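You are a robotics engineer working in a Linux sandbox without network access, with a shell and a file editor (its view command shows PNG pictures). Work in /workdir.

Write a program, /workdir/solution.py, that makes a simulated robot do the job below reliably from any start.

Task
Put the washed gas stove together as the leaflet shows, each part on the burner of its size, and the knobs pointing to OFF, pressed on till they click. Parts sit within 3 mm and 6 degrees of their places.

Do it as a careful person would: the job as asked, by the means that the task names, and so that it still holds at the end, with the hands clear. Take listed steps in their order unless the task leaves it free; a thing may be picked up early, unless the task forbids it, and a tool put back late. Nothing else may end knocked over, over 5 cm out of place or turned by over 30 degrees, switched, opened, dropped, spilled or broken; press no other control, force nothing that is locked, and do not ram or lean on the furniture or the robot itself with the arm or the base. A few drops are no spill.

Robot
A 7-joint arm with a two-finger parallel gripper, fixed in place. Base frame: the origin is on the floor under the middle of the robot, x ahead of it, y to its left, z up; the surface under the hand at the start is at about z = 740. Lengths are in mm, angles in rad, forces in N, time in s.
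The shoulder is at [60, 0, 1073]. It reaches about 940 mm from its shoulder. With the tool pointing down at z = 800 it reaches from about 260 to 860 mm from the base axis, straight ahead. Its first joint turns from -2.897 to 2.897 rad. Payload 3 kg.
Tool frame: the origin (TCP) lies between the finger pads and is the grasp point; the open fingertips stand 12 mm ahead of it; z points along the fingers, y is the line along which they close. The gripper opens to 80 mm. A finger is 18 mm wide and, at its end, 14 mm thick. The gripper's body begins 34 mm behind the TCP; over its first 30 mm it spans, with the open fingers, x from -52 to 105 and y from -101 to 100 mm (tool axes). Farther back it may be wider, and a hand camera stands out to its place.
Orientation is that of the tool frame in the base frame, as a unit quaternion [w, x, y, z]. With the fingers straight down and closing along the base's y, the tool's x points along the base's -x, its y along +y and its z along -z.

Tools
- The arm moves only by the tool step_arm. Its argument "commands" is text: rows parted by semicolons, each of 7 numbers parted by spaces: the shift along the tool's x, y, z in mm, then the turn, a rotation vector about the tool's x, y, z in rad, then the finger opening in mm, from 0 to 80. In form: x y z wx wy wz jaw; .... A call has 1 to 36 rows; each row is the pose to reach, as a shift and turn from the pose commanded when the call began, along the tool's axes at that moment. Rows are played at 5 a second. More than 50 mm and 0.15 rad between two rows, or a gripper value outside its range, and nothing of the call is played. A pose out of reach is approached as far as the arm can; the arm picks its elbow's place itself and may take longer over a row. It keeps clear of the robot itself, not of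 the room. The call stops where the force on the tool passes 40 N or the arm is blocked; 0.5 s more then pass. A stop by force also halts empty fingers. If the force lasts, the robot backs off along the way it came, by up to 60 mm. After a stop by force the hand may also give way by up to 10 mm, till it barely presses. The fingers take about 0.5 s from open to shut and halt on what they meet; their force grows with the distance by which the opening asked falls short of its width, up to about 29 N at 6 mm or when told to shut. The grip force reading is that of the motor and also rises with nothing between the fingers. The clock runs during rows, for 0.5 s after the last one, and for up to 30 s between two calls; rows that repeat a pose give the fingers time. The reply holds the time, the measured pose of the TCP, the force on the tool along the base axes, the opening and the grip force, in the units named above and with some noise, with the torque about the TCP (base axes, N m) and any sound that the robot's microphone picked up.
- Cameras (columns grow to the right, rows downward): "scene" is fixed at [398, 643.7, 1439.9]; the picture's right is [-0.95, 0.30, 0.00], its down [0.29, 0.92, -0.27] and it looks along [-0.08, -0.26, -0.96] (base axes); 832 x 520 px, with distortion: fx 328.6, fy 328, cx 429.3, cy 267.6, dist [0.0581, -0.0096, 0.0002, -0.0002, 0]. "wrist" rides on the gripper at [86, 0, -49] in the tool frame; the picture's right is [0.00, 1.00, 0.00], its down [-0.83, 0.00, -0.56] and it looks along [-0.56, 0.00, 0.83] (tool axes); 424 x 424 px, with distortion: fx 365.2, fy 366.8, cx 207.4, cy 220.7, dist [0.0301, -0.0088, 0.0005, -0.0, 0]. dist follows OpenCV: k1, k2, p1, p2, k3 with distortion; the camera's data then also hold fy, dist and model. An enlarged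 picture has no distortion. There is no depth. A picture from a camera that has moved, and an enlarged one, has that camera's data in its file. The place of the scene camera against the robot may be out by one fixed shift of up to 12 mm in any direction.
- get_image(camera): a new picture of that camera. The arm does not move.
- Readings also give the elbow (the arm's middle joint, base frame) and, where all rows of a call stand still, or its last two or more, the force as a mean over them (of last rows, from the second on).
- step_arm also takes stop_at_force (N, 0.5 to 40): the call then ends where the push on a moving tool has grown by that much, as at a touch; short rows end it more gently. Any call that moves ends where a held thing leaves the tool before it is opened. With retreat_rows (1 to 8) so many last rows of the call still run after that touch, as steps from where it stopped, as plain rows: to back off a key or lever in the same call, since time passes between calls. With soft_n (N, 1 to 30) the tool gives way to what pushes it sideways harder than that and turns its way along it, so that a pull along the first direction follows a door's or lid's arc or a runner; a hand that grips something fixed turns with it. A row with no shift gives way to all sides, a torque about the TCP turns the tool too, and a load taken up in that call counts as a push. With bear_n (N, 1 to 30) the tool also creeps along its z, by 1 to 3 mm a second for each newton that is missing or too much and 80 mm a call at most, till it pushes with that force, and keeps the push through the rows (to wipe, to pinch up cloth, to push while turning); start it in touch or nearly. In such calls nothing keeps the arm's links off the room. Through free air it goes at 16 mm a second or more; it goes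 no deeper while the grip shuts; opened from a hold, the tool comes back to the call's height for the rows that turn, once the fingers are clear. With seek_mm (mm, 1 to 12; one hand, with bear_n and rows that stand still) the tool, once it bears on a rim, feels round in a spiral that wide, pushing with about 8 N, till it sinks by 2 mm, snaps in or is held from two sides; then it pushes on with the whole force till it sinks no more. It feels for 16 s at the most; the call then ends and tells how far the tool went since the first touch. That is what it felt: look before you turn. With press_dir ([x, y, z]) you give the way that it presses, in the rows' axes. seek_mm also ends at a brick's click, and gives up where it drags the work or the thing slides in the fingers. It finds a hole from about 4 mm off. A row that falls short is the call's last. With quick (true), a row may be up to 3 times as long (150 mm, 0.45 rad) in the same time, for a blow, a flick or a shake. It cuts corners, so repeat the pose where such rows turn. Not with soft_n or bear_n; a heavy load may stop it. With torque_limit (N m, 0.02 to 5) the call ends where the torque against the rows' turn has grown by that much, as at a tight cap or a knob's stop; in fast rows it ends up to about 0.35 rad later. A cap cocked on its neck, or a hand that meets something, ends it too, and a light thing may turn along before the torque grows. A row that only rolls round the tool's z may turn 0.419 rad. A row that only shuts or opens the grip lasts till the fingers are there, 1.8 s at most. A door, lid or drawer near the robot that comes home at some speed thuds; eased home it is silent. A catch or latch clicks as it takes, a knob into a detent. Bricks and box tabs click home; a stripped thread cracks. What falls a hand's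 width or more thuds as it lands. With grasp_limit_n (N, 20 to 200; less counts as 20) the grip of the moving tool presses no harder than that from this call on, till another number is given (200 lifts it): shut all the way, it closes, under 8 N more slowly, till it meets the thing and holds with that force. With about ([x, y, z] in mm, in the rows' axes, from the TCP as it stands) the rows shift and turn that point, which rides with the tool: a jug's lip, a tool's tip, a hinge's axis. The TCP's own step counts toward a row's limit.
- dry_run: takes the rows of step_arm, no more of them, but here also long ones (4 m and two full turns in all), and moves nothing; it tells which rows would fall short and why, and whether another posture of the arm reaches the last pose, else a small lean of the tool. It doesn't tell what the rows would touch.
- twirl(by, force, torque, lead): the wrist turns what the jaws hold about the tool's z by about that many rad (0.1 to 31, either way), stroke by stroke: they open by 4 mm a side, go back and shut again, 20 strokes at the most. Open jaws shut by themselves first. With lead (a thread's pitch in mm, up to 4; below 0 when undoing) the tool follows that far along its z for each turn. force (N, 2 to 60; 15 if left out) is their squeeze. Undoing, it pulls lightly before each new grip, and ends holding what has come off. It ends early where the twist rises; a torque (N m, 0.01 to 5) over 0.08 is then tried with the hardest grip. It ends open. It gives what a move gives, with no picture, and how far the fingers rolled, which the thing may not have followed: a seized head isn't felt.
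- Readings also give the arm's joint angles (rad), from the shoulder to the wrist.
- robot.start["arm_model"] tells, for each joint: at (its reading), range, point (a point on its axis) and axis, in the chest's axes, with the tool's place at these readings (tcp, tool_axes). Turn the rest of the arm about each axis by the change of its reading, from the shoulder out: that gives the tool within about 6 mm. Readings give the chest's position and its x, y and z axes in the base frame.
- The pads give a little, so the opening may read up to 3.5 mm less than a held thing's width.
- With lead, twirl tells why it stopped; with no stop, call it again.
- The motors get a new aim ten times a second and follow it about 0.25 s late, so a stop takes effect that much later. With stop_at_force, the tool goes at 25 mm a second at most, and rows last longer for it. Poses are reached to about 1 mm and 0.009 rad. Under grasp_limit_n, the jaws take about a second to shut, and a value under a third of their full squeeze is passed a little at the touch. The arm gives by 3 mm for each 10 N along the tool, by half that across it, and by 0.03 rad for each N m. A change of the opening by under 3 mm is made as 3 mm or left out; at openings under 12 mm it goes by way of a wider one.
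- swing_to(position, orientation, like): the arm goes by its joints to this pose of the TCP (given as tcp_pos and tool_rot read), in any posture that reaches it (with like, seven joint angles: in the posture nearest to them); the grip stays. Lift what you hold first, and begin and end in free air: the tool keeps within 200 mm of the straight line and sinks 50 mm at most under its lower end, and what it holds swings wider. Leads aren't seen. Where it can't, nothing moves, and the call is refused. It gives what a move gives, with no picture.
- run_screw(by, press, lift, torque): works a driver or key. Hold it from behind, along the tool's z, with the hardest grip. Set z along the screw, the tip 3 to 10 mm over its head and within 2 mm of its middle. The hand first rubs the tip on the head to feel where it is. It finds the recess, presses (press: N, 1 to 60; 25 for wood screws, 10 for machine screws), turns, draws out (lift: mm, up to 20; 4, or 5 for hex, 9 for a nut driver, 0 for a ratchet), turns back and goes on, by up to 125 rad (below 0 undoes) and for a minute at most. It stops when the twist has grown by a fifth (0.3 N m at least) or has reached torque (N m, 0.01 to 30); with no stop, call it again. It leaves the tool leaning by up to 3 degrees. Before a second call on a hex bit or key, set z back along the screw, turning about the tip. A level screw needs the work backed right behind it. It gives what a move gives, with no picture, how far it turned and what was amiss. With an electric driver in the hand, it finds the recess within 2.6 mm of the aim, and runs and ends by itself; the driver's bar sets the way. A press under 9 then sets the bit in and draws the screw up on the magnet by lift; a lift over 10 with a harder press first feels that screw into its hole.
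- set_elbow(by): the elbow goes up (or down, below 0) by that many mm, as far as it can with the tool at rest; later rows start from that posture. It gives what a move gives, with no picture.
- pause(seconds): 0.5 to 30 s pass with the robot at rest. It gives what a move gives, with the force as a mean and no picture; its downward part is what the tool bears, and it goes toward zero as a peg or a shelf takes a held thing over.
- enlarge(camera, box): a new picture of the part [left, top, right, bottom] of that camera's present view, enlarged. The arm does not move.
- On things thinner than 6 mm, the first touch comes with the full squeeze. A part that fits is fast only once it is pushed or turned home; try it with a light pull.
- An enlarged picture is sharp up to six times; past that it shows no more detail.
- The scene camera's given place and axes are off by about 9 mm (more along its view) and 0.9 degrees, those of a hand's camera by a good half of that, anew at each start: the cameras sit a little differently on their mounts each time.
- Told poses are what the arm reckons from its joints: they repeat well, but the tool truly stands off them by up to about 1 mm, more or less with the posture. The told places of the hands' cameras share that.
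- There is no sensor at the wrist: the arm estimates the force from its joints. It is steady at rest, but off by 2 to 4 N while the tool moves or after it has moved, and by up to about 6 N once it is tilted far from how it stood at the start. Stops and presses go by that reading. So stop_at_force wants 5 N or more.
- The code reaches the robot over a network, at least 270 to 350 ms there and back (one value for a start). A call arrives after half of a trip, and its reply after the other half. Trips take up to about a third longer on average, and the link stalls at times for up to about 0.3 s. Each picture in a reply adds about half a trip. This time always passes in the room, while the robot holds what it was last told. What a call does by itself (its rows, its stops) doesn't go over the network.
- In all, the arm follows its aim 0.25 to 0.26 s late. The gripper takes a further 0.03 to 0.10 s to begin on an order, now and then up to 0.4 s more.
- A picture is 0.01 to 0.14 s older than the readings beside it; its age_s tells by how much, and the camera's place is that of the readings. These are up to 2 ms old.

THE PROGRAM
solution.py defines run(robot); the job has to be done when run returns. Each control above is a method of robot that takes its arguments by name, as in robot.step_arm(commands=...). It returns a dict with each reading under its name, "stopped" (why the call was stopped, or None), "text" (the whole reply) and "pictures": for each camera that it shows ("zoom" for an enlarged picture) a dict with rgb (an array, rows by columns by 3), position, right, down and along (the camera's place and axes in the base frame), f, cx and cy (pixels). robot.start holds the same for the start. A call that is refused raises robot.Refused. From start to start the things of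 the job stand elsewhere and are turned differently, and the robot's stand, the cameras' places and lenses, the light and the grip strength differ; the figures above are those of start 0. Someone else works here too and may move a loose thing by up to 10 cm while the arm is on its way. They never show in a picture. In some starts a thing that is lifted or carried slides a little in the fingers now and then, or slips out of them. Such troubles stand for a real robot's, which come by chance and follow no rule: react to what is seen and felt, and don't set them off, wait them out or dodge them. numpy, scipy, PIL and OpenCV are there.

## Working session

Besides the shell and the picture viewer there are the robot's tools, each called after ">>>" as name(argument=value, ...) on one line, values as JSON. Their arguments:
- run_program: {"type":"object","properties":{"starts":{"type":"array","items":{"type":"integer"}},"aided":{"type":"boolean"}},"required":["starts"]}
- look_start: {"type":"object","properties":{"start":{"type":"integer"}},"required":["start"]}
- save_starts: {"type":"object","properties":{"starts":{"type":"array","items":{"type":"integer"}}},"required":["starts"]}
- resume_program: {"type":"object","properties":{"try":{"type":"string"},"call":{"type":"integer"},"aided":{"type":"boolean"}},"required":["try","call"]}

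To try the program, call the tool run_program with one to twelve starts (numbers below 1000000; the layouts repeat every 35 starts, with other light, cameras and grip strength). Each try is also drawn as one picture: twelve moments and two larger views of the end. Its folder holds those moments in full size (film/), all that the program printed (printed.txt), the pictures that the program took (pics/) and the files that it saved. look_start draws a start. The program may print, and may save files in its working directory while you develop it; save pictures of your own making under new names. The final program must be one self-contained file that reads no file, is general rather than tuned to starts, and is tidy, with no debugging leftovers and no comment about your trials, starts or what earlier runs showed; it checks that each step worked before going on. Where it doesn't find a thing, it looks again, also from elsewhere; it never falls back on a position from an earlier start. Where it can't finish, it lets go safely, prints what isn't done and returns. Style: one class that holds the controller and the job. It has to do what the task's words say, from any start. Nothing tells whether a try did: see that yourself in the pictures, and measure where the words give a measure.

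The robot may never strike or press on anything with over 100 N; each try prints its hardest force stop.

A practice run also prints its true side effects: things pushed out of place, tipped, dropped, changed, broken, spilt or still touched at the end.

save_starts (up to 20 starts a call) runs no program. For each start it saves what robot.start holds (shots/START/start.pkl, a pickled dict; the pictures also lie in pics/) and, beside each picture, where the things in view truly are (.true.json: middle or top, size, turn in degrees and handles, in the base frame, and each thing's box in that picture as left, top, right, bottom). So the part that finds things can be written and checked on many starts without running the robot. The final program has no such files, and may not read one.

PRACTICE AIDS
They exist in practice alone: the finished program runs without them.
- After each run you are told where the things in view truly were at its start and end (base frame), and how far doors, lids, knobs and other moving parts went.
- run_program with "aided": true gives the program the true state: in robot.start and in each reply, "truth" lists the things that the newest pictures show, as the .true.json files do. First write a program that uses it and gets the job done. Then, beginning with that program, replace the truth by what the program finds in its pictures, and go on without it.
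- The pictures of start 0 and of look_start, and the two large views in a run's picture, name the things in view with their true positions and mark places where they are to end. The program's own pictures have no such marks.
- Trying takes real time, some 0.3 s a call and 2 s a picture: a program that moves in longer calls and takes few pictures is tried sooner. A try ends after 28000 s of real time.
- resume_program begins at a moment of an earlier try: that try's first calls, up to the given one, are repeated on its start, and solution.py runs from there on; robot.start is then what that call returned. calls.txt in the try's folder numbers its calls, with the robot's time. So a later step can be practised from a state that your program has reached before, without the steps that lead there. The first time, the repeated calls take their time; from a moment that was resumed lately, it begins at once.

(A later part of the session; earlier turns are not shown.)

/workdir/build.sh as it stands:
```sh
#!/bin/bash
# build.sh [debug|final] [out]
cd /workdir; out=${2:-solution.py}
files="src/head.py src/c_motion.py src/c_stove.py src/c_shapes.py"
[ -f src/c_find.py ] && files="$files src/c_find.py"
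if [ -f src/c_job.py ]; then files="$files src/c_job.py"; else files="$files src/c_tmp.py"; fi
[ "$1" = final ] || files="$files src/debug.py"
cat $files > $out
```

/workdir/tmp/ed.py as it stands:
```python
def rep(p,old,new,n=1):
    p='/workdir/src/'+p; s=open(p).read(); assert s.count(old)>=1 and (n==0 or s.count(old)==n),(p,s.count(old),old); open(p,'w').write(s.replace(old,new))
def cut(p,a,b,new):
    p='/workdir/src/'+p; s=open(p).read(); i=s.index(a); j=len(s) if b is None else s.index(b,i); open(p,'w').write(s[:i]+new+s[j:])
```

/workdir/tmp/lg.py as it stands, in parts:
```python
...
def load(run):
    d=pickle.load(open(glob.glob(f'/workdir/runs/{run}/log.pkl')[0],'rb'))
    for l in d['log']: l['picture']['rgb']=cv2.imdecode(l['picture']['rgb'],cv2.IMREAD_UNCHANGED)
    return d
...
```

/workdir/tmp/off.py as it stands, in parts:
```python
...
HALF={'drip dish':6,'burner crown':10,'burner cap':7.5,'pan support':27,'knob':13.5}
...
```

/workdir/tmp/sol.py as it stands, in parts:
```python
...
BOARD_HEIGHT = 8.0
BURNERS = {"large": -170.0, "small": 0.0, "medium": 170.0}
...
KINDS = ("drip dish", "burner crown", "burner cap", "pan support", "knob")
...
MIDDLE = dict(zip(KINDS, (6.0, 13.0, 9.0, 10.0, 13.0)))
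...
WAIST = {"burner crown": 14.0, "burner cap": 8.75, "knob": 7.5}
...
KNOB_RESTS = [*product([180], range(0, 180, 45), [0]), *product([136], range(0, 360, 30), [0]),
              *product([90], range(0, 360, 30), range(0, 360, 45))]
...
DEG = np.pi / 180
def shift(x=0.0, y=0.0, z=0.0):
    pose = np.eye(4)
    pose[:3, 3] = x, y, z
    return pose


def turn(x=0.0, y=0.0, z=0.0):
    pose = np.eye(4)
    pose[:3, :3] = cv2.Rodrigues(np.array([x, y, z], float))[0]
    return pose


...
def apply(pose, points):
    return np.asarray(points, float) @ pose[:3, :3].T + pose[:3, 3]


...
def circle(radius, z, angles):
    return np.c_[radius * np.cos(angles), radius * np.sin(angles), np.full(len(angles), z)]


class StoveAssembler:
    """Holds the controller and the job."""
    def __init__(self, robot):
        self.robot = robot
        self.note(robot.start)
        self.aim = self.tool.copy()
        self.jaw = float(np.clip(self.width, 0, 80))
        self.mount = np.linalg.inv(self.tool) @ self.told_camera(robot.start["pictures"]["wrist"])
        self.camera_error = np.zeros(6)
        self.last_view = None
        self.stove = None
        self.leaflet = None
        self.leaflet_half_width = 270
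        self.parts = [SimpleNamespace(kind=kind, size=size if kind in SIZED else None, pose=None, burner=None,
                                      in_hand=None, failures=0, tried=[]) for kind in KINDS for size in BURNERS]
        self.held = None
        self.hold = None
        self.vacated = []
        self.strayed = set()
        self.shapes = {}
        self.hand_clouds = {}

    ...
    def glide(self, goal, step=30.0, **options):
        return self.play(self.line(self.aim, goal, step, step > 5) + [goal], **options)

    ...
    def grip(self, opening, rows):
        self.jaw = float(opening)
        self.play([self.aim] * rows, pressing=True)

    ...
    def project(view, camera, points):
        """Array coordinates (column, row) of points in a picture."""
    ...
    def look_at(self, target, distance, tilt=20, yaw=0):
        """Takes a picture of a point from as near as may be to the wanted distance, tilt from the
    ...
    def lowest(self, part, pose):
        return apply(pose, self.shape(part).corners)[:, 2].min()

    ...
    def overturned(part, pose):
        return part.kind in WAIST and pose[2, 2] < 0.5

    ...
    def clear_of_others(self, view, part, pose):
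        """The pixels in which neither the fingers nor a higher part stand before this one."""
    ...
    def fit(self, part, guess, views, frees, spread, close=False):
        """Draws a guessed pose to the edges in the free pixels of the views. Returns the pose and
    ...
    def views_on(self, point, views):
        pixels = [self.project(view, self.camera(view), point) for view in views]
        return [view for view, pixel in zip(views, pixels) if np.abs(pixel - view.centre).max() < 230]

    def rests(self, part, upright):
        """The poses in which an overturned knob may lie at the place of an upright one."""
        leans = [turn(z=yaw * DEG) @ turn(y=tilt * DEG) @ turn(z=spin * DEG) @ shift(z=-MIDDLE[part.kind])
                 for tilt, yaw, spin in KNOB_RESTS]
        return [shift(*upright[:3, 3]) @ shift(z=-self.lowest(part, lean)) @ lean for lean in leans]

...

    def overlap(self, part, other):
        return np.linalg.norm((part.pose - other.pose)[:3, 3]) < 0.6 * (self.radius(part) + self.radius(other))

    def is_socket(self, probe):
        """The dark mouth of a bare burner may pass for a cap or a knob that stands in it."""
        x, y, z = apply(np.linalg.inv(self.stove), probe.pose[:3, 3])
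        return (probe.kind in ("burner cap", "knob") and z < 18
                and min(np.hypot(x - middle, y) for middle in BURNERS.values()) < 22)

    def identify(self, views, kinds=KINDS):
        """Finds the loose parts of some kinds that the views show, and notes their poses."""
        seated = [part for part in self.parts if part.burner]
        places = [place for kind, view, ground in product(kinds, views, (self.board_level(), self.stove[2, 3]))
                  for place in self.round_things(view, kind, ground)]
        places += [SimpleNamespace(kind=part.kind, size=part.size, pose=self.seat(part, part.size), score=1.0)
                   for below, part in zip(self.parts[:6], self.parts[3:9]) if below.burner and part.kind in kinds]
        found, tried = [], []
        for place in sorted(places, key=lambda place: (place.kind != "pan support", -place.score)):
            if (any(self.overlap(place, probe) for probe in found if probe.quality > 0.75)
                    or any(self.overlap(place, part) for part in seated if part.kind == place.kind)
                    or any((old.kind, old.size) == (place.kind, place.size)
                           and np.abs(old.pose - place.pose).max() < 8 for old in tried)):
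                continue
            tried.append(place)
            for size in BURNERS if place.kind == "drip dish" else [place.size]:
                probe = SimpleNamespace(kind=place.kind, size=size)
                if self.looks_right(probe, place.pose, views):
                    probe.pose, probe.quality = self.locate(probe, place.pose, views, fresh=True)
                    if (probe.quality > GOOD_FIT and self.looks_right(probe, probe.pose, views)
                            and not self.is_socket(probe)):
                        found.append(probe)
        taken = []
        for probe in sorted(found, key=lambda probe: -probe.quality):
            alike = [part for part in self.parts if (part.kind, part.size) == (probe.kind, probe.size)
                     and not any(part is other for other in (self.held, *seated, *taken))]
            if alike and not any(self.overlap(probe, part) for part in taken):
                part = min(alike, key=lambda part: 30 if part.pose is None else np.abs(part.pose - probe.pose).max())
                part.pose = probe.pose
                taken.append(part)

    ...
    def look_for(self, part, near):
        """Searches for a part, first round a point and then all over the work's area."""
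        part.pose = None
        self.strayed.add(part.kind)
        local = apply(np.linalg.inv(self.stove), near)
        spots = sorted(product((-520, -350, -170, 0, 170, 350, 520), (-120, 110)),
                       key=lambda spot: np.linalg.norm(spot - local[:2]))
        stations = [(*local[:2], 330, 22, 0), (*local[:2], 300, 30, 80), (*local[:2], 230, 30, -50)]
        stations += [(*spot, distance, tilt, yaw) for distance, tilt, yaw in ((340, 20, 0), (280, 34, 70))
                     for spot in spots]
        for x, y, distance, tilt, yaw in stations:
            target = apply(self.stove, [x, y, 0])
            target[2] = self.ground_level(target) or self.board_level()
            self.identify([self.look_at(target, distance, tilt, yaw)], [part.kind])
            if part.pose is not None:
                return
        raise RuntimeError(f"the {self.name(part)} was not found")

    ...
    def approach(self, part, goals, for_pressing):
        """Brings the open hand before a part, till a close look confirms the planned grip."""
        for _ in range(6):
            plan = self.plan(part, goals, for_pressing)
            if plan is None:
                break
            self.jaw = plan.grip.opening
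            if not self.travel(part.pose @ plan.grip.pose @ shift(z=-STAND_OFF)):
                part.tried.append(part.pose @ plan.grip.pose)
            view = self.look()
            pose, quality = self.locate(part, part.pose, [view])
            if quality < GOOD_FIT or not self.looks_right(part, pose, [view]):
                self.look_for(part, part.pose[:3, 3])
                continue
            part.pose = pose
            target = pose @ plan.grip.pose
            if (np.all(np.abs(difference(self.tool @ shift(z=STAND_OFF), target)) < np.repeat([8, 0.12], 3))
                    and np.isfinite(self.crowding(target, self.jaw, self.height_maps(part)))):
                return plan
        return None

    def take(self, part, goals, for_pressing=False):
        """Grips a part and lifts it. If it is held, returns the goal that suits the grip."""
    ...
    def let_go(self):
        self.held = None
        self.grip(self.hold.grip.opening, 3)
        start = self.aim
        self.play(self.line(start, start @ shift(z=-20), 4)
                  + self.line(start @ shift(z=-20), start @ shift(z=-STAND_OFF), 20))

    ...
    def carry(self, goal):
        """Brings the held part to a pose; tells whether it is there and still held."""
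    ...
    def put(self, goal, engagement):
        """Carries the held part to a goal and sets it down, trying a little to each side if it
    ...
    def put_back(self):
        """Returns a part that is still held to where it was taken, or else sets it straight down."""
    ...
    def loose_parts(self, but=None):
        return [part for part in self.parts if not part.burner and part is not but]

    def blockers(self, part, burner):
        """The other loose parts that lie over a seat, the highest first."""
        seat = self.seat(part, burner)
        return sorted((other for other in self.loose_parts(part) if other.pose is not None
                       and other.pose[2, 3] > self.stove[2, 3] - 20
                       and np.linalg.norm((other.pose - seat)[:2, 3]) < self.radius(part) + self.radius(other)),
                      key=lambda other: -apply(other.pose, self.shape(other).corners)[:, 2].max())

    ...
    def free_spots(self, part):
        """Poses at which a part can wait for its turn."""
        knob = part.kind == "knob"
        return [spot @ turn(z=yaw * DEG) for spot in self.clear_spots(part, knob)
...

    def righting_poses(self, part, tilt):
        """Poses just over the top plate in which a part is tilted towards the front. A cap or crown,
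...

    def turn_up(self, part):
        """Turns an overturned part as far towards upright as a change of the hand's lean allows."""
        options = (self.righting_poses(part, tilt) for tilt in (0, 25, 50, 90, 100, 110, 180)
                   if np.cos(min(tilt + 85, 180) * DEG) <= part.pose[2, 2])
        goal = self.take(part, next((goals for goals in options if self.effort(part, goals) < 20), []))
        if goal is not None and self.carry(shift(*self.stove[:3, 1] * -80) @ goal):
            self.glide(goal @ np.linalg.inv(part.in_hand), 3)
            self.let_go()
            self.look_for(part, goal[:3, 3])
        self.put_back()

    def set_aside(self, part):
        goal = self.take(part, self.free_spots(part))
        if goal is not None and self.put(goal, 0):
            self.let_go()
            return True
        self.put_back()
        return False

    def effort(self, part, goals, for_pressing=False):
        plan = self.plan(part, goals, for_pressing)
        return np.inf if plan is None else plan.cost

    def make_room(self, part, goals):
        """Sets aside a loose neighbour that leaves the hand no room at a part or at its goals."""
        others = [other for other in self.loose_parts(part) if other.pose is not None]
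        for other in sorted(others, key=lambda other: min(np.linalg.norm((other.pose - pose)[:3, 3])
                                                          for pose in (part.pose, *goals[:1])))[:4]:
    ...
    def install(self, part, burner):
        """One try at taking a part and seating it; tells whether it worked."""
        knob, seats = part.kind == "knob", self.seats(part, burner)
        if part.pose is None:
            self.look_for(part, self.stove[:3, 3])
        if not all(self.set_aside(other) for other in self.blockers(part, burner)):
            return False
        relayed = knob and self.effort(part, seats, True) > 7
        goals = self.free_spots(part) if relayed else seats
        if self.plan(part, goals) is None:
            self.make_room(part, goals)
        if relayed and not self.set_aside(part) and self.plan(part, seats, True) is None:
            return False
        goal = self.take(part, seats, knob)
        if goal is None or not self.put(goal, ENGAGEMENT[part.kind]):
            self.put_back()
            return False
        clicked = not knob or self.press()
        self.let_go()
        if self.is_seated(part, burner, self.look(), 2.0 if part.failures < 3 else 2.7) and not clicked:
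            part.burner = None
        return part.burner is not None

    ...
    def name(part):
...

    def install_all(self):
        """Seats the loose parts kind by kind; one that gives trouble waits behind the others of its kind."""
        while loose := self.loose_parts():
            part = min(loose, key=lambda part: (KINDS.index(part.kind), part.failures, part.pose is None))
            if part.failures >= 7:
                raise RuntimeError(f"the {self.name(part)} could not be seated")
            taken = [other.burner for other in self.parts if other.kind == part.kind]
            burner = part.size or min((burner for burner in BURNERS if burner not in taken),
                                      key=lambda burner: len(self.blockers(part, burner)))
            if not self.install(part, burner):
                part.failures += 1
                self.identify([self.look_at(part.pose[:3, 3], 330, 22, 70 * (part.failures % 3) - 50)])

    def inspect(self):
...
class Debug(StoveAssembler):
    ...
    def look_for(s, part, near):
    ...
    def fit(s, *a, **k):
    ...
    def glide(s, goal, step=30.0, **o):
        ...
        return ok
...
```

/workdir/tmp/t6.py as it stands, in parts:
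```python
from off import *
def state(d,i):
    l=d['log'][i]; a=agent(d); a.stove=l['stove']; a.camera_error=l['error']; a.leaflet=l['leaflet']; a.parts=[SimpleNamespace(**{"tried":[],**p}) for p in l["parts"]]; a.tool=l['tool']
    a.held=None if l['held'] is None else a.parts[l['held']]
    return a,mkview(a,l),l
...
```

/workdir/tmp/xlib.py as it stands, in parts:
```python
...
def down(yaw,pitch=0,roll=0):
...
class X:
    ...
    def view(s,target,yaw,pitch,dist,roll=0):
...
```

View /workdir/tmp/a.png

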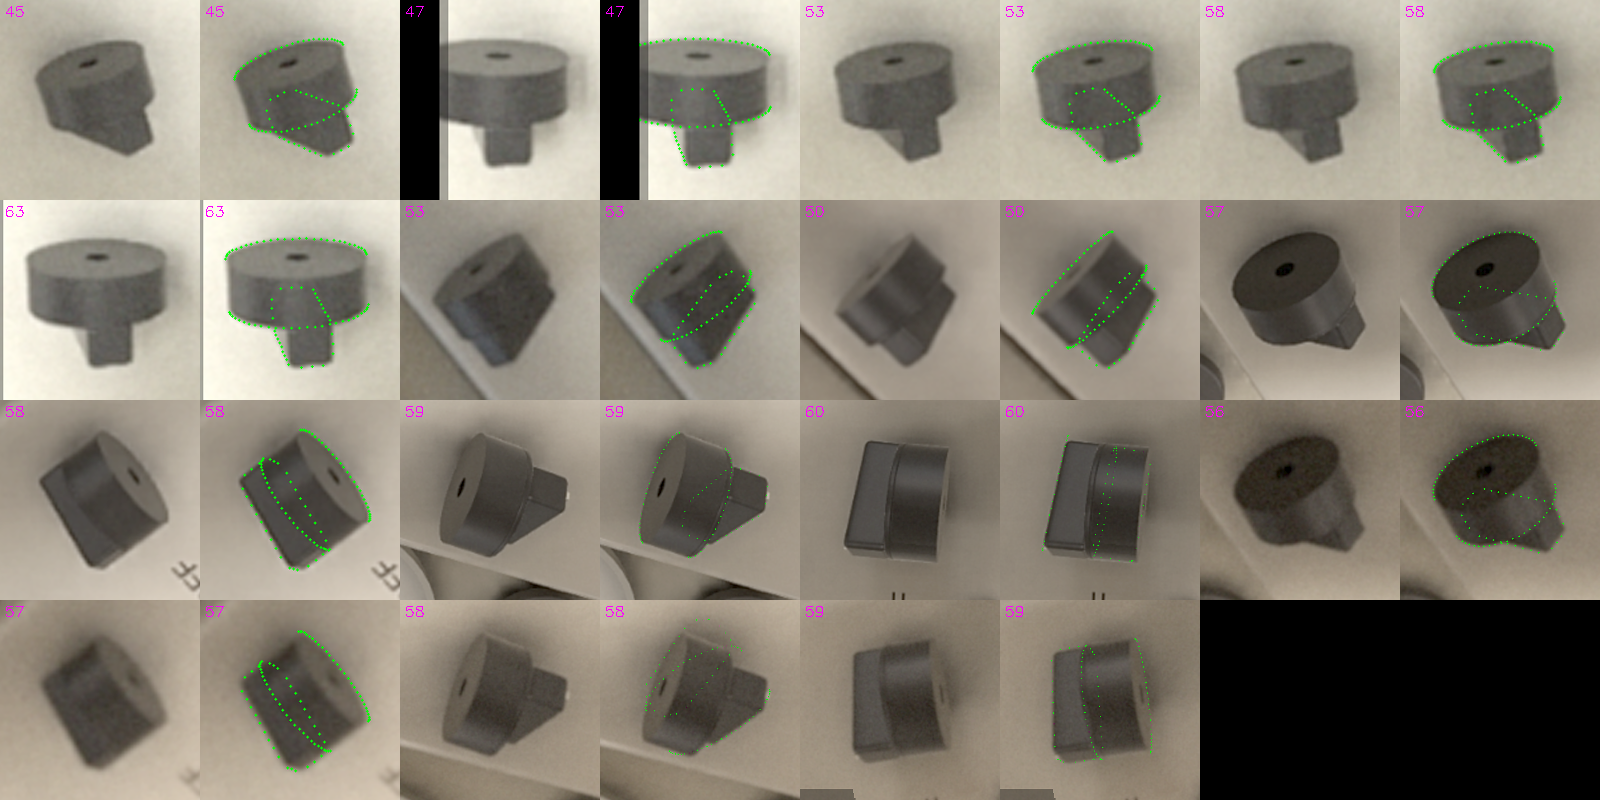

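```bash
cd /workdir/tmp && export OMP_NUM_THREADS=1 && python - <<'E'
from ed import *
cut('c_find.py','    def rests(self, part, upright):','    def overlap(self, part, other):','''    def best_fit(self, part, starts, views, frees, spread):
        return max((self.fit(part, start, views, frees, spread) for start in starts), key=lambda fit: fit[1])

    def fit_overturned(self, part, starts, views, frees):
        spread = (15, 15, 4, 0.25, 0.25, 0.3)
        best = self.best_fit(part, starts, views, frees, spread)
        for _ in range(2 if part.kind == "knob" else 0):
            spins = [best[0] @ turn(z=spin * DEG) for spin in range(0, 360, 15)]
            best = self.best_fit(part, spins, views, frees, spread)
        return best

    def shows_stub(self, cap, pose, view, free):
        """Whether an oblique view shows the dark wall of the stub on a cap that would lie upside down."""
        camera = np.linalg.inv(pose) @ self.camera(view)
        x, y, z = camera[:3, 3]
        facing = np.arctan2(y, x) + np.linspace(-1, 1, 41)
        for radius in self.radius(cap) - np.array([14, 15, 16]):
            arcs = np.array([circle(radius + 3.5 * step, 3 + 3 * step, facing) for step in (-1, 0, 1)])
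            pixels = self.project(view, camera, arcs).astype(np.float32)
            seen = cv2.remap(free.astype(np.uint8), pixels, None, cv2.INTER_NEAREST).all(0)
            top, wall, face = cv2.remap(np.log(view.smooth.mean(2)), pixels, None, cv2.INTER_LINEAR)[:, seen]
            if seen.sum() > 15 and np.hypot(x, y) < -1.7 * z and min(map(np.median, (top - wall, face - wall))) > 0.1:
                return True
        return False

    def unless_overturned(self, part, upright, place, views, frees):
        """An upright fit of a small part, or else the fit that shows it on its side or back."""
        pose, quality = upright
        waist = shift(z=WAIST[part.kind])
        starts = [pose @ waist @ turn(x=np.pi) @ np.linalg.inv(waist)]
        if part.kind == "burner cap":
            stub = any(self.shows_stub(part, starts[0], view, free) for view, free in zip(views, frees))
            return self.fit_overturned(part, starts, views, frees) if stub else upright
        if quality > 0.85:
            return upright
        for tilt, yaw, spin in KNOB_RESTS if part.kind == "knob" else [(180, 0, 0)]:
            lean = turn(z=yaw * DEG) @ turn(y=tilt * DEG) @ turn(z=spin * DEG) @ shift(z=-MIDDLE[part.kind])
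            starts.append(shift(*place) @ shift(z=-self.lowest(part, lean)) @ lean)
        other = self.fit_overturned(part, starts, views, frees)
        return other if other[1] > max(0.78, quality + 0.05) else upright

    def locate(self, part, guess, views, fresh=False):
        """The best fit near a guess. A part that does not fit well is also tried shifted, turned
        and tipped; for a fresh one, the guess gives no more than the place."""
        views = self.views_on(guess[:3, 3], views)
        if not views:
            return guess, 0.0
        frees = [self.clear_of_others(view, part, guess) for view in views]
        if self.overturned(part, guess):
            return self.fit_overturned(part, [guess], views, frees)
        middle = shift(z=MIDDLE[part.kind])

        def best_of(starts, spread):
            return self.best_fit(part, starts, views, frees, spread)

        def better(old, new, by=0.0):
            return new if new[1] > old[1] + by else old

        def level(pose):
            yaw = np.arctan2(pose[1, 0] - pose[0, 1], pose[0, 0] + pose[1, 1])
            return shift(*(pose @ middle)[:2, 3], guess[2, 3]) @ turn(z=yaw)

        steady, loose = (15, 15, 4, 0.04, 0.04, 0.3), (15, 15, 8, 0.4, 0.4, 0.4)
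        yaws = {"knob": range(0, 360, 30), "pan support": range(0, 90, 10)}.get(part.kind, [0])
        best = (guess, 0.0) if fresh else best_of([guess], steady)
        if best[1] < 0.75:
            best = better(best, best_of([level(guess) @ turn(z=yaw * DEG) for yaw in yaws], steady))
        if 0.3 < best[1] < (0.8 if fresh else 0.92):
            steps = [(0, 0, -BOARD_HEIGHT), *(step for radius in ((3.5,) if fresh else (3.5, 7.0))
                                              for step in circle(radius, 0, np.arange(6) * np.pi / 3))]
            best = better(best, best_of([shift(*step) @ level(best[0]) for step in steps], steady))
        if 0.3 < best[1] < 0.78:
            tip = 0.15 if self.radius(part) > 50 else 0.45
            tipped = best_of([best[0] @ middle @ turn(*axis) @ turn(z=yaw * DEG) @ np.linalg.inv(middle)
                              for axis in circle(tip, 0, np.arange(6) * np.pi / 3)
                              for yaw in (range(0, 360, 45) if part.kind == "knob" else [0])], loose)
            tipped = better(tipped, best_of([tipped[0]], loose))
            if tipped[0][2, 2] < np.cos(tip / 3):
                best = better(best, tipped, 0.06)
        if part.kind in WAIST and part.kind in self.strayed and best[1] > 0.3:
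            return self.unless_overturned(part, best, level(guess)[:3, 3], views, frees)
        return best

''')
rep('c_find.py','''        x, y, z = apply(np.linalg.inv(self.stove), probe.pose[:3, 3])
        return (probe.kind in ("burner cap", "knob") and z < 18
''','''        pose = np.linalg.inv(self.stove) @ probe.pose
        x, y, _ = apply(pose, [0, 0, MIDDLE[probe.kind]])
        return (probe.kind in ("burner cap", "knob") and self.lowest(probe, pose) < 18
''')
cut('c_job.py','    def turn_up(self, part):','    def effort(','''    def turn_up(self, part):
        """Turns an overturned part, each time as far as a change of the hand's lean allows; tells
        whether it is upright in the end."""
        for _ in range(3):
            if not self.overturned(part, part.pose):
                break
            options = (self.righting_poses(part, tilt) for tilt in (0, 25, 50, 90, 100, 110, 180)
                       if np.cos(min(tilt + 85, 180) * DEG) <= part.pose[2, 2])
            goal = self.take(part, next((goals for goals in options if self.effort(part, goals) < 20), []))
            if goal is not None and self.carry(shift(*self.stove[:3, 1] * -80) @ goal):
                self.glide(goal @ np.linalg.inv(part.in_hand), 3)
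                self.let_go()
                self.look_for(part, goal[:3, 3])
            self.put_back()
        return not self.overturned(part, part.pose)

    def set_aside(self, part):
        if self.overturned(part, part.pose):
            return self.turn_up(part)
        goal = self.take(part, self.free_spots(part))
        if goal is not None and self.put(goal, 0):
            self.let_go()
            return True
        self.put_back()
        return False

''')
rep('c_job.py','''        for _ in range(6):
            plan = self.plan(part, goals, for_pressing)
            if plan is None:
                break
''','''        overturned = self.overturned(part, part.pose)
        for _ in range(6):
            plan = self.plan(part, goals, for_pressing)
            if plan is None or self.overturned(part, part.pose) != overturned:
                break
''')
rep('c_job.py','''            part.pose = pose
            target = pose @ plan.grip.pose
''','''            part.pose = pose
            target = pose @ plan.grip.pose
''')
rep('c_job.py','''        if not all(self.set_aside(other) for other in self.blockers(part, burner)):
''','''        if not (self.turn_up(part) and all(self.set_aside(other) for other in self.blockers(part, burner))):
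''')
rep('c_job.py','''                part.failures += 1
''','''                part.failures += 1
                self.strayed.add(part.kind)
''')
E
../build.sh debug tmp/sol.py; cat > t37.py <<'E'
from t6 import *
import glob,os
# false finds of overturned parts on logged pictures
runs=sys.argv[1:]
for run in runs:
    d=load(run); n=0; t0=time.time(); ok=0
    for i,l in enumerate(d['log']):
        if l['held'] is not None or l['stove'] is None or not l['tag'].startswith('look_at') or 'find_stove' in l['tag'] or 'calibrate' in l['tag']: continue
        a,v,_=state(d,i); a.strayed=set(WAIST); n+=1
        for p in a.parts:
            if p.kind in WAIST and not p.burner: p.pose=None
        a.identify([v],list(WAIST))
        for p in a.parts:
            if p.kind in WAIST and p.pose is not None and not p.burner:
                c=apply(p.pose,[0,0,HALF[p.kind]]); T=[t for t in l['truth'] if t['name'].endswith(a.name(p)) and np.linalg.norm(c-t['centre'])<10]
                if not T or abs(T[0]['tilt']-tilt(p.pose))>25: print('  WRONG',run,i,a.name(p),apply(np.linalg.inv(a.stove),c).round(),round(tilt(p.pose)),'q %.2f'%a.locate(p,p.pose,[v])[1],T and T[0]['tilt'],[t['name'] for t in l['truth'] if np.linalg.norm(c-t['centre'])<30],flush=True)
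                else: ok+=1
        for t in l['truth']:
            if t.get('tilt',0)>60 and t['centre'][2]>700 and np.abs(a.project(v,a.camera(v),np.array(t['centre']))-212).max()<170 and not any(p.pose is not None and np.linalg.norm(apply(p.pose,[0,0,HALF[p.kind]])-t['centre'])<10 for p in a.parts): print('  missed',run,i,t['name'],t['tilt'],round(np.linalg.norm(a.camera(v)[:3,3]-t['centre'])))
    print(run,n,'ok',ok,round(time.time()-t0),flush=True)
E
(python t37.py 026_start0 026_start31 028_start38 > o1.txt 2>&1 &) ; timeout 560 python t37.py 028_start37 028_start42 > o2.txt 2>&1; cat o1.txt o2.txt
```

```text
  WRONG 026_start0 17 small burner cap [ 346. -143.  -50.] 0 q 0.98 [] ['medium drip dish']
  WRONG 026_start0 21 knob [-314.  -59.  -41.] 94 q 0.82 [] []
  WRONG 026_start0 33 large burner cap [-220.  102.  -50.] 0 q 0.79 [] []
  WRONG 026_start0 45 small burner crown [  92. -111.   14.] 13 q 0.71 [] ['small burner crown']
  missed 026_start0 45 small burner crown 90 208
  WRONG 026_start0 46 small burner crown [  84. -113.   -3.] 58 q 0.67 [] ['small burner crown']
  missed 026_start0 46 small burner crown 90 330
  missed 026_start0 47 small burner crown 90 156
  missed 026_start0 48 small burner crown 90 140
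  WRONG 026_start0 57 small burner crown [ 153. -200.  -48.] 170 q 0.94 0 ['small burner crown']
  WRONG 026_start0 59 knob [399. -18. -46.] 29 q 0.80 [] ['large burner cap']
  missed 026_start0 60 stove knob 89 148
026_start0 21 ok 46 70
  WRONG 026_start31 16 knob [444. 147. -58.] 171 q 0.92 [] ['stove knob']
  WRONG 026_start31 32 knob [-393.   12.  -41.] 92 q 0.82 [] []
  WRONG 026_start31 34 knob [ -52. -249.  -44.] 21 q 0.66 [] []
  WRONG 026_start31 43 medium burner crown [  97. -102.   10.] 0 q 0.61 [] []
  missed 026_start31 43 large burner crown 90 215
  missed 026_start31 44 large burner crown 90 340
  missed 026_start31 45 large burner crown 90 163
  missed 026_start31 46 large burner crown 90 150
  WRONG 026_start31 58 knob [309. -14. -45.] 0 q 0.71 [] ['medium burner cap']
  missed 026_start31 58 stove knob 90 163
  missed 026_start31 59 stove knob 90 155
026_start31 21 ok 42 81
  WRONG 028_start38 21 knob [-317.  111.  -57.] 174 q 0.92 [] ['stove knob']
  WRONG 028_start38 24 knob [-317.  119.  -52.] 0 q 0.89 [] ['stove knob']
  WRONG 028_start37 21 knob [-314.  -59.  -41.] 94 q 0.78 [] []
  WRONG 028_start37 33 large burner cap [-219.  110.  -58.] 0 q 0.76 [] []
  WRONG 028_start37 36 medium burner cap [ -86. -113.    5.] 0 q 1.00 180 ['medium burner cap']
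  WRONG 028_start37 48 medium burner crown [-336. -160.  -56.] 0 q 0.63 [] ['medium burner crown']
  missed 028_start37 56 stove knob 88 261
  missed 028_start37 61 stove knob 88 262
  WRONG 028_start37 64 medium burner crown [-336. -160.  -56.] 0 q 0.63 [] ['medium burner crown']
  WRONG 028_start37 64 knob [ -69. -272.  -42.] 126 q 0.86 [] []
028_start37 34 ok 56 121
  WRONG 028_start42 19 knob [-314.  -59.  -41.] 95 q 0.80 [] []
  WRONG 028_start42 33 knob [-157. -247.  -39.] 84 q 0.80 [] []
  WRONG 028_start42 39 knob [334.  73. -47.] 39 q 0.90 [] ['small burner cap']
  WRONG 028_start42 40 small burner crown [ -85. -126.    4.] 11 q 0.79 180 ['small burner crown']
  WRONG 028_start42 42 medium burner cap [  85. -122.    5.] 0 q 1.00 180 ['medium burner cap']
  missed 028_start42 50 stove knob 83 311
028_start42 27 ok 56 70
```

```bash
cd /workdir/tmp && export OMP_NUM_THREADS=1 && python - <<'E'
from ed import *
rep('head.py','in_hand=None, failures=0, tried=[]) for kind in KINDS for size in BURNERS]','in_hand=None, strayed=False, failures=0, tried=[])\n                      for kind in KINDS for size in BURNERS]')
rep('head.py','        self.strayed = set()\n','')
rep('c_find.py','if part.kind in WAIST and part.kind in self.strayed and best[1] > 0.3:','if part.kind in WAIST and part.strayed and best[1] > 0.3:')
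rep('c_find.py','''    def identify(self, views, kinds=KINDS):
        """Finds the loose parts of some kinds that the views show, and notes their poses."""
        seated = [part for part in self.parts if part.burner]
''','''    def identify(self, views, lost=None):
        """Finds the loose parts that the views show, or those like a lost one, and notes their poses.
        Only the lost one may be found overturned."""
        kinds = [lost.kind] if lost else KINDS
        seated = [part for part in self.parts if part.burner]
        taken = [part for part in self.loose_parts() if part.pose is not None and part.kind in WAIST
                 and (lost and lost.kind in WAIST or self.overturned(part, part.pose))]
''')
rep('c_find.py','''                    or any(self.overlap(place, part) for part in seated if part.kind == place.kind)
''','''                    or any(self.overlap(place, part) for part in seated + taken if part.kind == place.kind)
''')
rep('c_find.py','probe = SimpleNamespace(kind=place.kind, size=size)','probe = SimpleNamespace(kind=place.kind, size=size, strayed=lost is not None and size == lost.size)')
rep('c_find.py','''        taken = []
''','')
rep('c_find.py','''        part.pose = None
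        self.strayed.add(part.kind)
''','''        part.pose, part.strayed = None, True
''')
rep('c_find.py','''            self.identify([self.look_at(target, distance, tilt, yaw)], [part.kind])
''','''            view = self.look_at(target, distance, tilt, yaw)
            self.identify([view], part)
            if part.pose is not None and self.overturned(part, part.pose):
                second = self.look_at(part.pose[:3, 3], 270, 25, 80 if yaw < 40 else -10)
                part.pose = None
                self.identify([view, second], part)
''')
rep('c_job.py','''                part.failures += 1
                self.strayed.add(part.kind)
''','''                part.failures += 1
                part.strayed = True
''')
E
sed -i 's/{"tried":\[\],/{"tried":[],"strayed":False,/' t6.py
cat > ../src/exp2.py <<'E'

class Debug(Debug):
    """spoils one small part after another just before it is due, then lets the job recover"""
    fake = False
    def plan(s, part, goals, for_pressing=False):
        if not s.fake: return super().plan(part, goals, for_pressing)
        F = shift(z=WAIST[part.kind]) @ turn(x=np.pi) @ shift(z=-WAIST[part.kind]); real = part.pose; part.pose = real @ F
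        plan = StoveAssembler.plan(s, part, goals, for_pressing); part.pose = real
        if plan: plan = SimpleNamespace(grip=SimpleNamespace(**{**vars(plan.grip), 'pose': F @ plan.grip.pose}), goal=plan.goal @ F, cost=plan.cost)
        return plan
    def spoil(s, part, tilts=(100, 110)):
        print('SPOIL', s.name(part)); s.fake = True
        options = ((tilt, s.righting_poses(part, tilt)) for tilt in tilts)
        tilt, goals = next((o for o in options if s.effort(part, o[1]) < 20), (None, []))
        goal = s.take(part, goals); s.fake = False
        if goal is not None and s.carry(shift(*s.stove[:3, 1] * -80) @ goal):
            s.glide(goal @ np.linalg.inv(part.in_hand), 3); s.let_go(); s.look_for(part, goal[:3, 3])
            s.events.append(f'SPOILT {s.name(part)} {np.degrees(np.arccos(part.pose[2, 2])):.0f}')
            return True
        s.put_back()
    def turn_up(s, part):
        was = s.overturned(part, part.pose)
        if was: print('TURN UP', s.name(part), 'call', s.robot.calls)
        ok = super().turn_up(part)
        if was: s.events.append(f'turned {s.name(part)} {ok}')
        return ok
    spoilt = ()
    def install(s, part, burner):
        n = int(s.robot.start['pictures']['wrist']['rgb'].sum()) % 3
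        if part.kind in WAIST and part.kind not in s.spoilt and part.pose is not None and burner == list(BURNERS)[(n + KINDS.index(part.kind)) % 3]:
            s.spoilt += (part.kind,); s.spoil(part)
        return super().install(part, burner)
E
../build.sh debug tmp/sol.py; cat sol.py ../src/exp2.py > ../solution.py; python -c "
import ast;ast.parse(open('/workdir/solution.py').read())"; sed -n '/def identify/,/def survey/p' sol.py; grep -n "self.strayed" ../solution.py
```

```text
    def identify(self, views, kinds=KINDS):
        """Finds the loose parts of some kinds that the views show, and notes their poses."""
        seated = [part for part in self.parts if part.burner]
        places = [place for kind, view, ground in product(kinds, views, (self.board_level(), self.stove[2, 3]))
                  for place in self.round_things(view, kind, ground)]
        places += [SimpleNamespace(kind=part.kind, size=part.size, pose=self.seat(part, part.size), score=1.0)
                   for below, part in zip(self.parts[:6], self.parts[3:9]) if below.burner and part.kind in kinds]
        found, tried = [], []
        for place in sorted(places, key=lambda place: (place.kind != "pan support", -place.score)):
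            if (any(self.overlap(place, probe) for probe in found if probe.quality > 0.75)
                    or any(self.overlap(place, part) for part in seated if part.kind == place.kind)
                    or any((old.kind, old.size) == (place.kind, place.size)
                           and np.abs(old.pose - place.pose).max() < 8 for old in tried)):
                continue
            tried.append(place)
            for size in BURNERS if place.kind == "drip dish" else [place.size]:
                probe = SimpleNamespace(kind=place.kind, size=size)
                if self.looks_right(probe, place.pose, views):
                    probe.pose, probe.quality = self.locate(probe, place.pose, views, fresh=True)
                    if (probe.quality > GOOD_FIT and self.looks_right(probe, probe.pose, views)
                            and not self.is_socket(probe)):
                        found.append(probe)
        taken = []
        for probe in sorted(found, key=lambda probe: -probe.quality):
            alike = [part for part in self.parts if (part.kind, part.size) == (probe.kind, probe.size)
                     and not any(part is other for other in (self.held, *seated, *taken))]
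            if alike and not any(self.overlap(probe, part) for part in taken):
                part = min(alike, key=lambda part: 30 if part.pose is None else np.abs(part.pose - probe.pose).max())
                part.pose = probe.pose
                taken.append(part)

    def survey(self):
112:        self.strayed = set()
872:        if part.kind in WAIST and part.kind in self.strayed and best[1] > 0.3:
928:        self.strayed.add(part.kind)
1350:                self.strayed.add(part.kind)Traceback (most recent call last):
  File "<stdin>", line 2, in <module>
  File "/workdir/tmp/ed.py", line 2, in rep
    p='/workdir/src/'+p; s=open(p).read(); assert s.count(old)>=1 and (n==0 or s.count(old)==n),(p,s.count(old),old); open(p,'w').write(s.replace(old,new))
                                                  ^^^^^^^^^^^^^^^^^^^^^^^^^^^^^^^^^^^^^^^^^^^^^
AssertionError: ('/workdir/src/head.py', 0, 'in_hand=None, failures=0, tried=[]) for kind in KINDS for size in BURNERS]')
```

```bash
cd /workdir/tmp && export OMP_NUM_THREADS=1 && python - <<'E'
from ed import *
rep('c_motion.py','in_hand=None, failures=0, tried=[]) for kind in KINDS for size in BURNERS]','in_hand=None, strayed=False, failures=0, tried=[])\n                      for kind in KINDS for size in BURNERS]')
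rep('c_motion.py','        self.strayed = set()\n','')
rep('c_find.py','if part.kind in WAIST and part.kind in self.strayed and best[1] > 0.3:','if part.kind in WAIST and part.strayed and best[1] > 0.3:')
rep('c_find.py','''    def identify(self, views, kinds=KINDS):
        """Finds the loose parts of some kinds that the views show, and notes their poses."""
        seated = [part for part in self.parts if part.burner]
''','''    def identify(self, views, lost=None):
        """Finds the loose parts that the views show, or those like a lost one, and notes their poses.
        Only the lost one may be found overturned."""
        kinds = [lost.kind] if lost else KINDS
        seated = [part for part in self.parts if part.burner]
        taken = [part for part in self.loose_parts() if part.pose is not None and part.kind in WAIST
                 and (lost and lost.kind in WAIST or self.overturned(part, part.pose))]
''')
rep('c_find.py','''                    or any(self.overlap(place, part) for part in seated if part.kind == place.kind)
''','''                    or any(self.overlap(place, part) for part in seated + taken if part.kind == place.kind)
''')
rep('c_find.py','probe = SimpleNamespace(kind=place.kind, size=size)','probe = SimpleNamespace(kind=place.kind, size=size, strayed=lost is not None and size == lost.size)')
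rep('c_find.py','''        taken = []
''','')
rep('c_find.py','''        part.pose = None
        self.strayed.add(part.kind)
''','''        part.pose, part.strayed = None, True
''')
rep('c_find.py','''            self.identify([self.look_at(target, distance, tilt, yaw)], [part.kind])
''','''            view = self.look_at(target, distance, tilt, yaw)
            self.identify([view], part)
            if part.pose is not None and self.overturned(part, part.pose):
                second = self.look_at(part.pose[:3, 3], 270, 25, 80 if yaw < 40 else -10)
                part.pose = None
                self.identify([view, second], part)
''')
rep('c_job.py','''                part.failures += 1
                self.strayed.add(part.kind)
''','''                part.failures += 1
                part.strayed = True
''')
E
../build.sh debug tmp/sol.py; cat sol.py ../src/exp2.py > ../solution.py; python -c "
import ast;ast.parse(open('/workdir/solution.py').read())"; grep -n "strayed" ../solution.py
```

```text
108:                                      in_hand=None, strayed=False, failures=0, tried=[])
872:        if part.kind in WAIST and part.strayed and best[1] > 0.3:
906:                probe = SimpleNamespace(kind=place.kind, size=size, strayed=lost is not None and size == lost.size)
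930:        part.pose, part.strayed = None, True
1357:                part.strayed = True
```

>>> run_program(starts=[37,38,42], aided=true)

```text
start 37: the program ran to its end; ended at 1276 s after 402 calls; force stops 0; side effects: none; picture: runs/029_start37/film.png
truly, at the start (base frame, mm): gas stove middle [417.0, 318.0, 782.0], turned -45.0 degrees; large drip dish middle [839.0, -19.0, 754.0], turned -45.0 degrees; large burner crown middle [223.0, 689.0, 758.0], turned -45.0 degrees; large burner cap middle [732.0, 46.0, 755.0], turned -45.0 degrees; pan support middle [-21.0, 629.0, 775.0], turned -45.0 degrees; small drip dish middle [730.0, -129.0, 754.0], turned -45.0 degrees; small burner crown middle [33.0, 485.0, 758.0], turned -126.0 degrees; small burner cap middle [721.0, 156.0, 755.0], turned -45.0 degrees; pan support middle [156.0, 573.0, 775.0], turned -30.0 degrees; medium drip dish middle [612.0, -18.0, 754.0], turned -45.0 degrees; medium burner crown middle [93.0, 454.0, 758.0], turned -45.0 degrees; medium burner cap middle [658.0, 106.0, 755.0], turned -45.0 degrees; pan support middle [99.0, 750.0, 775.0], turned -15.0 degrees; stove knob middle [279.0, 626.0, 761.0], turned -45.0 degrees; stove knob middle [797.0, 94.0, 761.0], turned -68.0 degrees; stove knob middle [843.0, 185.0, 760.0], turned -104.0 degrees
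truly, at the end (base frame, mm): gas stove middle [417.0, 318.0, 782.0], turned -45.0 degrees; large drip dish middle [315.0, 457.0, 812.0], turned -43.0 degrees; large burner crown middle [315.0, 457.0, 826.0], turned -75.0 degrees; large burner cap middle [315.0, 457.0, 837.0], turned 118.0 degrees; pan support middle [435.0, 337.0, 833.0], turned -135.0 degrees; small drip dish middle [435.0, 337.0, 812.0], turned -126.0 degrees; small burner crown middle [436.0, 336.0, 826.0], turned -153.0 degrees; small burner cap middle [436.0, 337.0, 837.0], turned -75.0 degrees; pan support middle [556.0, 216.0, 833.0], turned -135.0 degrees; medium drip dish middle [556.0, 217.0, 812.0], turned -64.0 degrees; medium burner crown middle [556.0, 216.0, 826.0], turned 95.0 degrees; medium burner cap middle [556.0, 216.0, 837.0], turned -90.0 degrees; pan support middle [316.0, 457.0, 833.0], turned 45.0 degrees; stove knob middle [223.0, 365.0, 823.0], turned -45.0 degrees; stove knob middle [464.0, 124.0, 823.0], turned -45.0 degrees; stove knob middle [344.0, 245.0, 823.0], turned -45.0 degrees
 The stove is put together. lookfor medium crown x2, SPOILT medium crown 179, turned medium crown True, lookfor large cap x2, SPOILT large cap 176, turned large cap True, aside x1
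calls 402 pics 133 sim 1275.4 cpu 452

start 38: the program ran to its end; ended at 1232 s after 410 calls; force stops 0; side effects: none; picture: runs/029_start38/film.png
truly, at the start (base frame, mm): gas stove middle [413.0, 308.0, 782.0], turned -44.0 degrees; large drip dish middle [839.0, -19.0, 754.0], turned -45.0 degrees; large burner crown middle [225.0, 690.0, 758.0], turned -45.0 degrees; large burner cap middle [732.0, 46.0, 755.0], turned -45.0 degrees; pan support middle [-19.0, 629.0, 775.0], turned -45.0 degrees; small drip dish middle [728.0, -144.0, 754.0], turned -62.0 degrees; small burner crown middle [5.0, 479.0, 754.0], turned -8.0 degrees; small burner cap middle [721.0, 156.0, 755.0], turned -45.0 degrees; pan support middle [158.0, 573.0, 775.0], turned -30.0 degrees; medium drip dish middle [612.0, -18.0, 754.0], turned -45.0 degrees; medium burner crown middle [97.0, 454.0, 758.0], turned -45.0 degrees; medium burner cap middle [658.0, 106.0, 755.0], turned -45.0 degrees; pan support middle [101.0, 750.0, 775.0], turned -15.0 degrees; stove knob middle [282.0, 627.0, 761.0], turned -45.0 degrees; stove knob middle [863.0, 144.0, 761.0], turned -7.0 degrees; stove knob middle [788.0, 192.0, 761.0], turned -125.0 degrees
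truly, at the end (base frame, mm): gas stove middle [413.0, 308.0, 782.0], turned -44.0 degrees; large drip dish middle [310.0, 445.0, 812.0], turned -152.0 degrees; large burner crown middle [310.0, 445.0, 826.0], turned -89.0 degrees; large burner cap middle [310.0, 446.0, 837.0], turned 15.0 degrees; pan support middle [431.0, 327.0, 833.0], turned 46.0 degrees; small drip dish middle [431.0, 327.0, 812.0], turned -155.0 degrees; small burner crown middle [431.0, 327.0, 826.0], turned -73.0 degrees; small burner cap middle [431.0, 327.0, 837.0], turned -89.0 degrees; pan support middle [553.0, 207.0, 833.0], turned -134.0 degrees; medium drip dish middle [554.0, 208.0, 812.0], turned -42.0 degrees; medium burner crown middle [553.0, 208.0, 826.0], turned -164.0 degrees; medium burner cap middle [554.0, 208.0, 837.0], turned -113.0 degrees; pan support middle [309.0, 445.0, 833.0], turned 45.0 degrees; stove knob middle [462.0, 115.0, 823.0], turned -44.0 degrees; stove knob middle [340.0, 234.0, 823.0], turned -44.0 degrees; stove knob middle [219.0, 353.0, 823.0], turned -44.0 degrees
 The stove is put together. moved large dish, FAIL large dish, lookfor small crown x2, SPOILT small crown 178, turned small crown True, lookfor medium cap x2, SPOILT medium cap 175, turned medium cap True, aside x1
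calls 410 pics 135 sim 1231.3 cpu 272

start 42: the program ran to its end; ended at 862 s after 290 calls; force stops 0; side effects: none; picture: runs/029_start42/film.png
truly, at the start (base frame, mm): gas stove middle [470.0, -70.0, 782.0], turned -90.0 degrees; large drip dish middle [530.0, -607.0, 754.0], turned -90.0 degrees; large burner crown middle [595.0, 330.0, 758.0], turned -90.0 degrees; large burner cap middle [500.0, -485.0, 755.0], turned -90.0 degrees; pan support middle [380.0, 460.0, 775.0], turned -90.0 degrees; small drip dish middle [348.0, -612.0, 754.0], turned -124.0 degrees; small burner crown middle [335.0, 340.0, 758.0], turned -90.0 degrees; small burner cap middle [570.0, -400.0, 755.0], turned -90.0 degrees; pan support middle [465.0, 295.0, 775.0], turned -75.0 degrees; medium drip dish middle [370.0, -445.0, 754.0], turned -90.0 degrees; medium burner crown middle [337.0, 255.0, 758.0], turned -90.0 degrees; medium burner cap middle [490.0, -390.0, 755.0], turned -90.0 degrees; pan support middle [550.0, 460.0, 775.0], turned -60.0 degrees; stove knob middle [615.0, 234.0, 761.0], turned 161.0 degrees; stove knob middle [678.0, -503.0, 759.0], turned 142.0 degrees; stove knob middle [653.0, -370.0, 761.0], turned 32.0 degrees
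truly, at the end (base frame, mm): gas stove middle [470.0, -70.0, 782.0], turned -90.0 degrees; large drip dish middle [496.0, 100.0, 812.0], turned -174.0 degrees; large burner crown middle [496.0, 101.0, 826.0], turned -75.0 degrees; large burner cap middle [282.0, 41.0, 747.0], turned 32.0 degrees; pan support middle [380.0, 460.0, 775.0], turned -90.0 degrees; small drip dish middle [497.0, -70.0, 812.0], turned 138.0 degrees; small burner crown middle [496.0, -70.0, 826.0], turned -179.0 degrees; small burner cap middle [497.0, -70.0, 837.0], turned -90.0 degrees; pan support middle [465.0, 295.0, 775.0], turned -75.0 degrees; medium drip dish middle [497.0, -240.0, 812.0], turned -109.0 degrees; medium burner crown middle [497.0, -240.0, 826.0], turned -174.0 degrees; medium burner cap middle [497.0, -240.0, 837.0], turned -90.0 degrees; pan support middle [550.0, 460.0, 775.0], turned -60.0 degrees; stove knob middle [615.0, 234.0, 761.0], turned 161.0 degrees; stove knob middle [678.0, -503.0, 759.0], turned 142.0 degrees; stove knob middle [653.0, -370.0, 761.0], turned 32.0 degrees
 Not done: large burner cap, pan support, pan support, pan support, knob, knob, knob lookfor large dish, catch large crown x3, lookfor large cap, SPOILT large cap 178, turned large cap False x7, FAIL large cap x7
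calls 290 pics 104 sim 861.9 cpu 198
```

```bash
cd /workdir && grep -n -A28 "SPOIL large burner cap" runs/029_start42/diag.txt | cut -c1-190; echo ......; grep -n -A6 "SPOIL knob" runs/029_start3[78]/diag.txt | cut -c1-190
```

```text
96:SPOIL large burner cap
97-  untwist 193 1 [ 0.32  0.26 -0.78] -> [-0.24  0.19 -0.22] [ 0. -0.  0.]
98-  locate pic 64 q 0.80 moved [0.4 0.3 0.7] vs truth [-0.1 -0.2  2.5] tilt 0.7/0 dyaw 0.0
99-  still pic 65 True q 0.83 
100-  load pic 66 True w 64.6 q 0.82/0.82 off [-0.2  0.  -0.5] [ 0.3 -0.5 -0.1] vs truth [-0.1 -0.6  3.3] tilt 1.3/0 dyaw 0.0
101-  load pic 67 True w 64.6 q 0.91/0.91 off [ 0.5  0.4 -0. ] [ 0.5 -0.8 -0.1] vs truth [1.5 0.2 0.5] tilt 79.8/82 dyaw 0.0
102-   ! 205 glide glide ['stopped in row 21: the held thing left the tool; the commanded pose is now the measured one'] [368.  15. 825.]
103-  LOOKFOR large burner cap pic 68
104-  found [-111. -214.  -52.] vs truth [0.5 0.5 1.1] tilt 178.3/180 dyaw 0.0
105-== large burner cap large [-111. -214.  -52.] call 245
106-TURN UP large burner cap call 245
107-== small burner cap small [330.  74. -59.] call 247
108-  locate pic 88 q 0.89 moved [-0.7  0.3  0.7] vs truth [-0.7 -0.1  1.9] tilt 0.5/0 dyaw 0.0
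109-  still pic 89 True q 0.93 
110-  load pic 90 True w 44.8 q 0.78/0.78 off [-0.   0.5 -0.6] [0.4 0.6 0.1] vs truth [-0.6 -0.4  2.1] tilt 1.3/0 dyaw 0.0
111-  load pic 91 True w 44.8 q 0.89/0.89 off [ 0.1  0.8 -1. ] [0.9 0.7 0.1] vs truth [-1.  -0.6  2.5] tilt 0.3/2 dyaw 0.0
112-    put err [ 0.  -0.4  4.7] entry [-0.5  0. ] F [-0.8, 1.6, 0.9] w 44.8
113-  locate pic 92 q 0.92 moved [ 0.4 -0.1  0.2] vs truth [-0.2 -0.1  2.1] tilt 0.2/0 dyaw 0.0
114-  misplacement [0.4 0.2 0.2 0. ]
115-  SEATED vs truth [-0.6  0.   1.9] tilt 0.0/0 dyaw 0.0
116-== medium burner cap medium [320.  -7. -58.] call 262
117-  locate pic 93 q 0.84 moved [0.  0.4 0.4] vs truth [-0.3 -0.   2.1] tilt 0.5/0 dyaw 0.0
118-  still pic 94 True q 0.92 
119-  load pic 95 True w 54.6 q 0.73/0.73 off [ 0.1  0.5 -0. ] [ 0.4 -0.5  0.1] vs truth [-0.9 -0.   2.2] tilt 0.8/0 dyaw 0.0
120-  load pic 96 True w 54.6 q 0.84/0.84 off [ 0.2  0.9 -0.2] [ 0.6 -0.7  0.1] vs truth [-0.8 -0.3  2.1] tilt 0.2/1 dyaw 0.0
121-    put err [0.  0.2 3.9] entry [0.3 0. ] F [-2.1, 0.7, 3.1] w 54.5
122-  locate pic 97 q 0.80 moved [ 1.   0.1 -0.1] vs truth [0.3 0.1 1.8] tilt 0.1/0 dyaw 0.0
123-  misplacement [ 1.  -0.1  0.1  0. ]
124-  SEATED vs truth [-0.7  0.   1.9] tilt 0.0/0 dyaw 0.0
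......
runs/029_start37/diag.txt:175:SPOIL knob
runs/029_start37/diag.txt-176-== knob medium [427.  84. -58.] call 372
runs/029_start37/diag.txt-177-  locate pic 125 q 0.95 moved [ 0.   0.7 -1.3] vs truth [ 0.1 -0.1 -0.6] tilt 0.1/0 dyaw 0.4
runs/029_start37/diag.txt-178-  still pic 126 True q 0.93 
runs/029_start37/diag.txt-179-  load pic 127 True w 11.2 q 0.97/0.97 off [-0.5 -0.  -1.2] [-0.1 -0.   0.3] vs truth [ 0.5 -0.3 -0.4] tilt 0.1/0 dyaw 0.4
runs/029_start37/diag.txt-180-  load pic 128 True w 11.2 q 0.96/0.96 off [-0.4 -0.1 -1.2] [-0.1 -0.1  0.3] vs truth [ 0.5 -0.4 -0.3] tilt 0.1/0 dyaw 0.1
runs/029_start37/diag.txt-181-    put err [ 0.  -0.2  3.9] entry [ 0.  -0.2] F [-0.5, 0.4, 1.1] w 11.2
--
runs/029_start38/diag.txt:161:SPOIL knob
runs/029_start38/diag.txt-162-== knob small [436. 172. -58.] call 340
runs/029_start38/diag.txt-163--- aside [436. 172. -58.]
runs/029_start38/diag.txt-164-  locate pic 117 q 0.91 moved [ 0.3 -0.8 -0.5] vs truth [0.3 0.3 1.1] tilt 0.2/0 dyaw -3.4
runs/029_start38/diag.txt-165-  still pic 118 True q 0.91 
runs/029_start38/diag.txt-166-  load pic 119 True w 35.7 q 0.99/0.99 off [-0.6 -0.1 -0.2] [0.1 0.1 0.1] vs truth [0.2 0.5 0.5] tilt 0.2/0 dyaw -3.4
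runs/029_start38/diag.txt-167-  load pic 120 True w 35.7 q 1.00/1.00 off [-0.6  0.1 -0.2] [0.1 0.1 0.1] vs truth [0.1 1.7 0.4] tilt 0.1/0 dyaw -2.5
```

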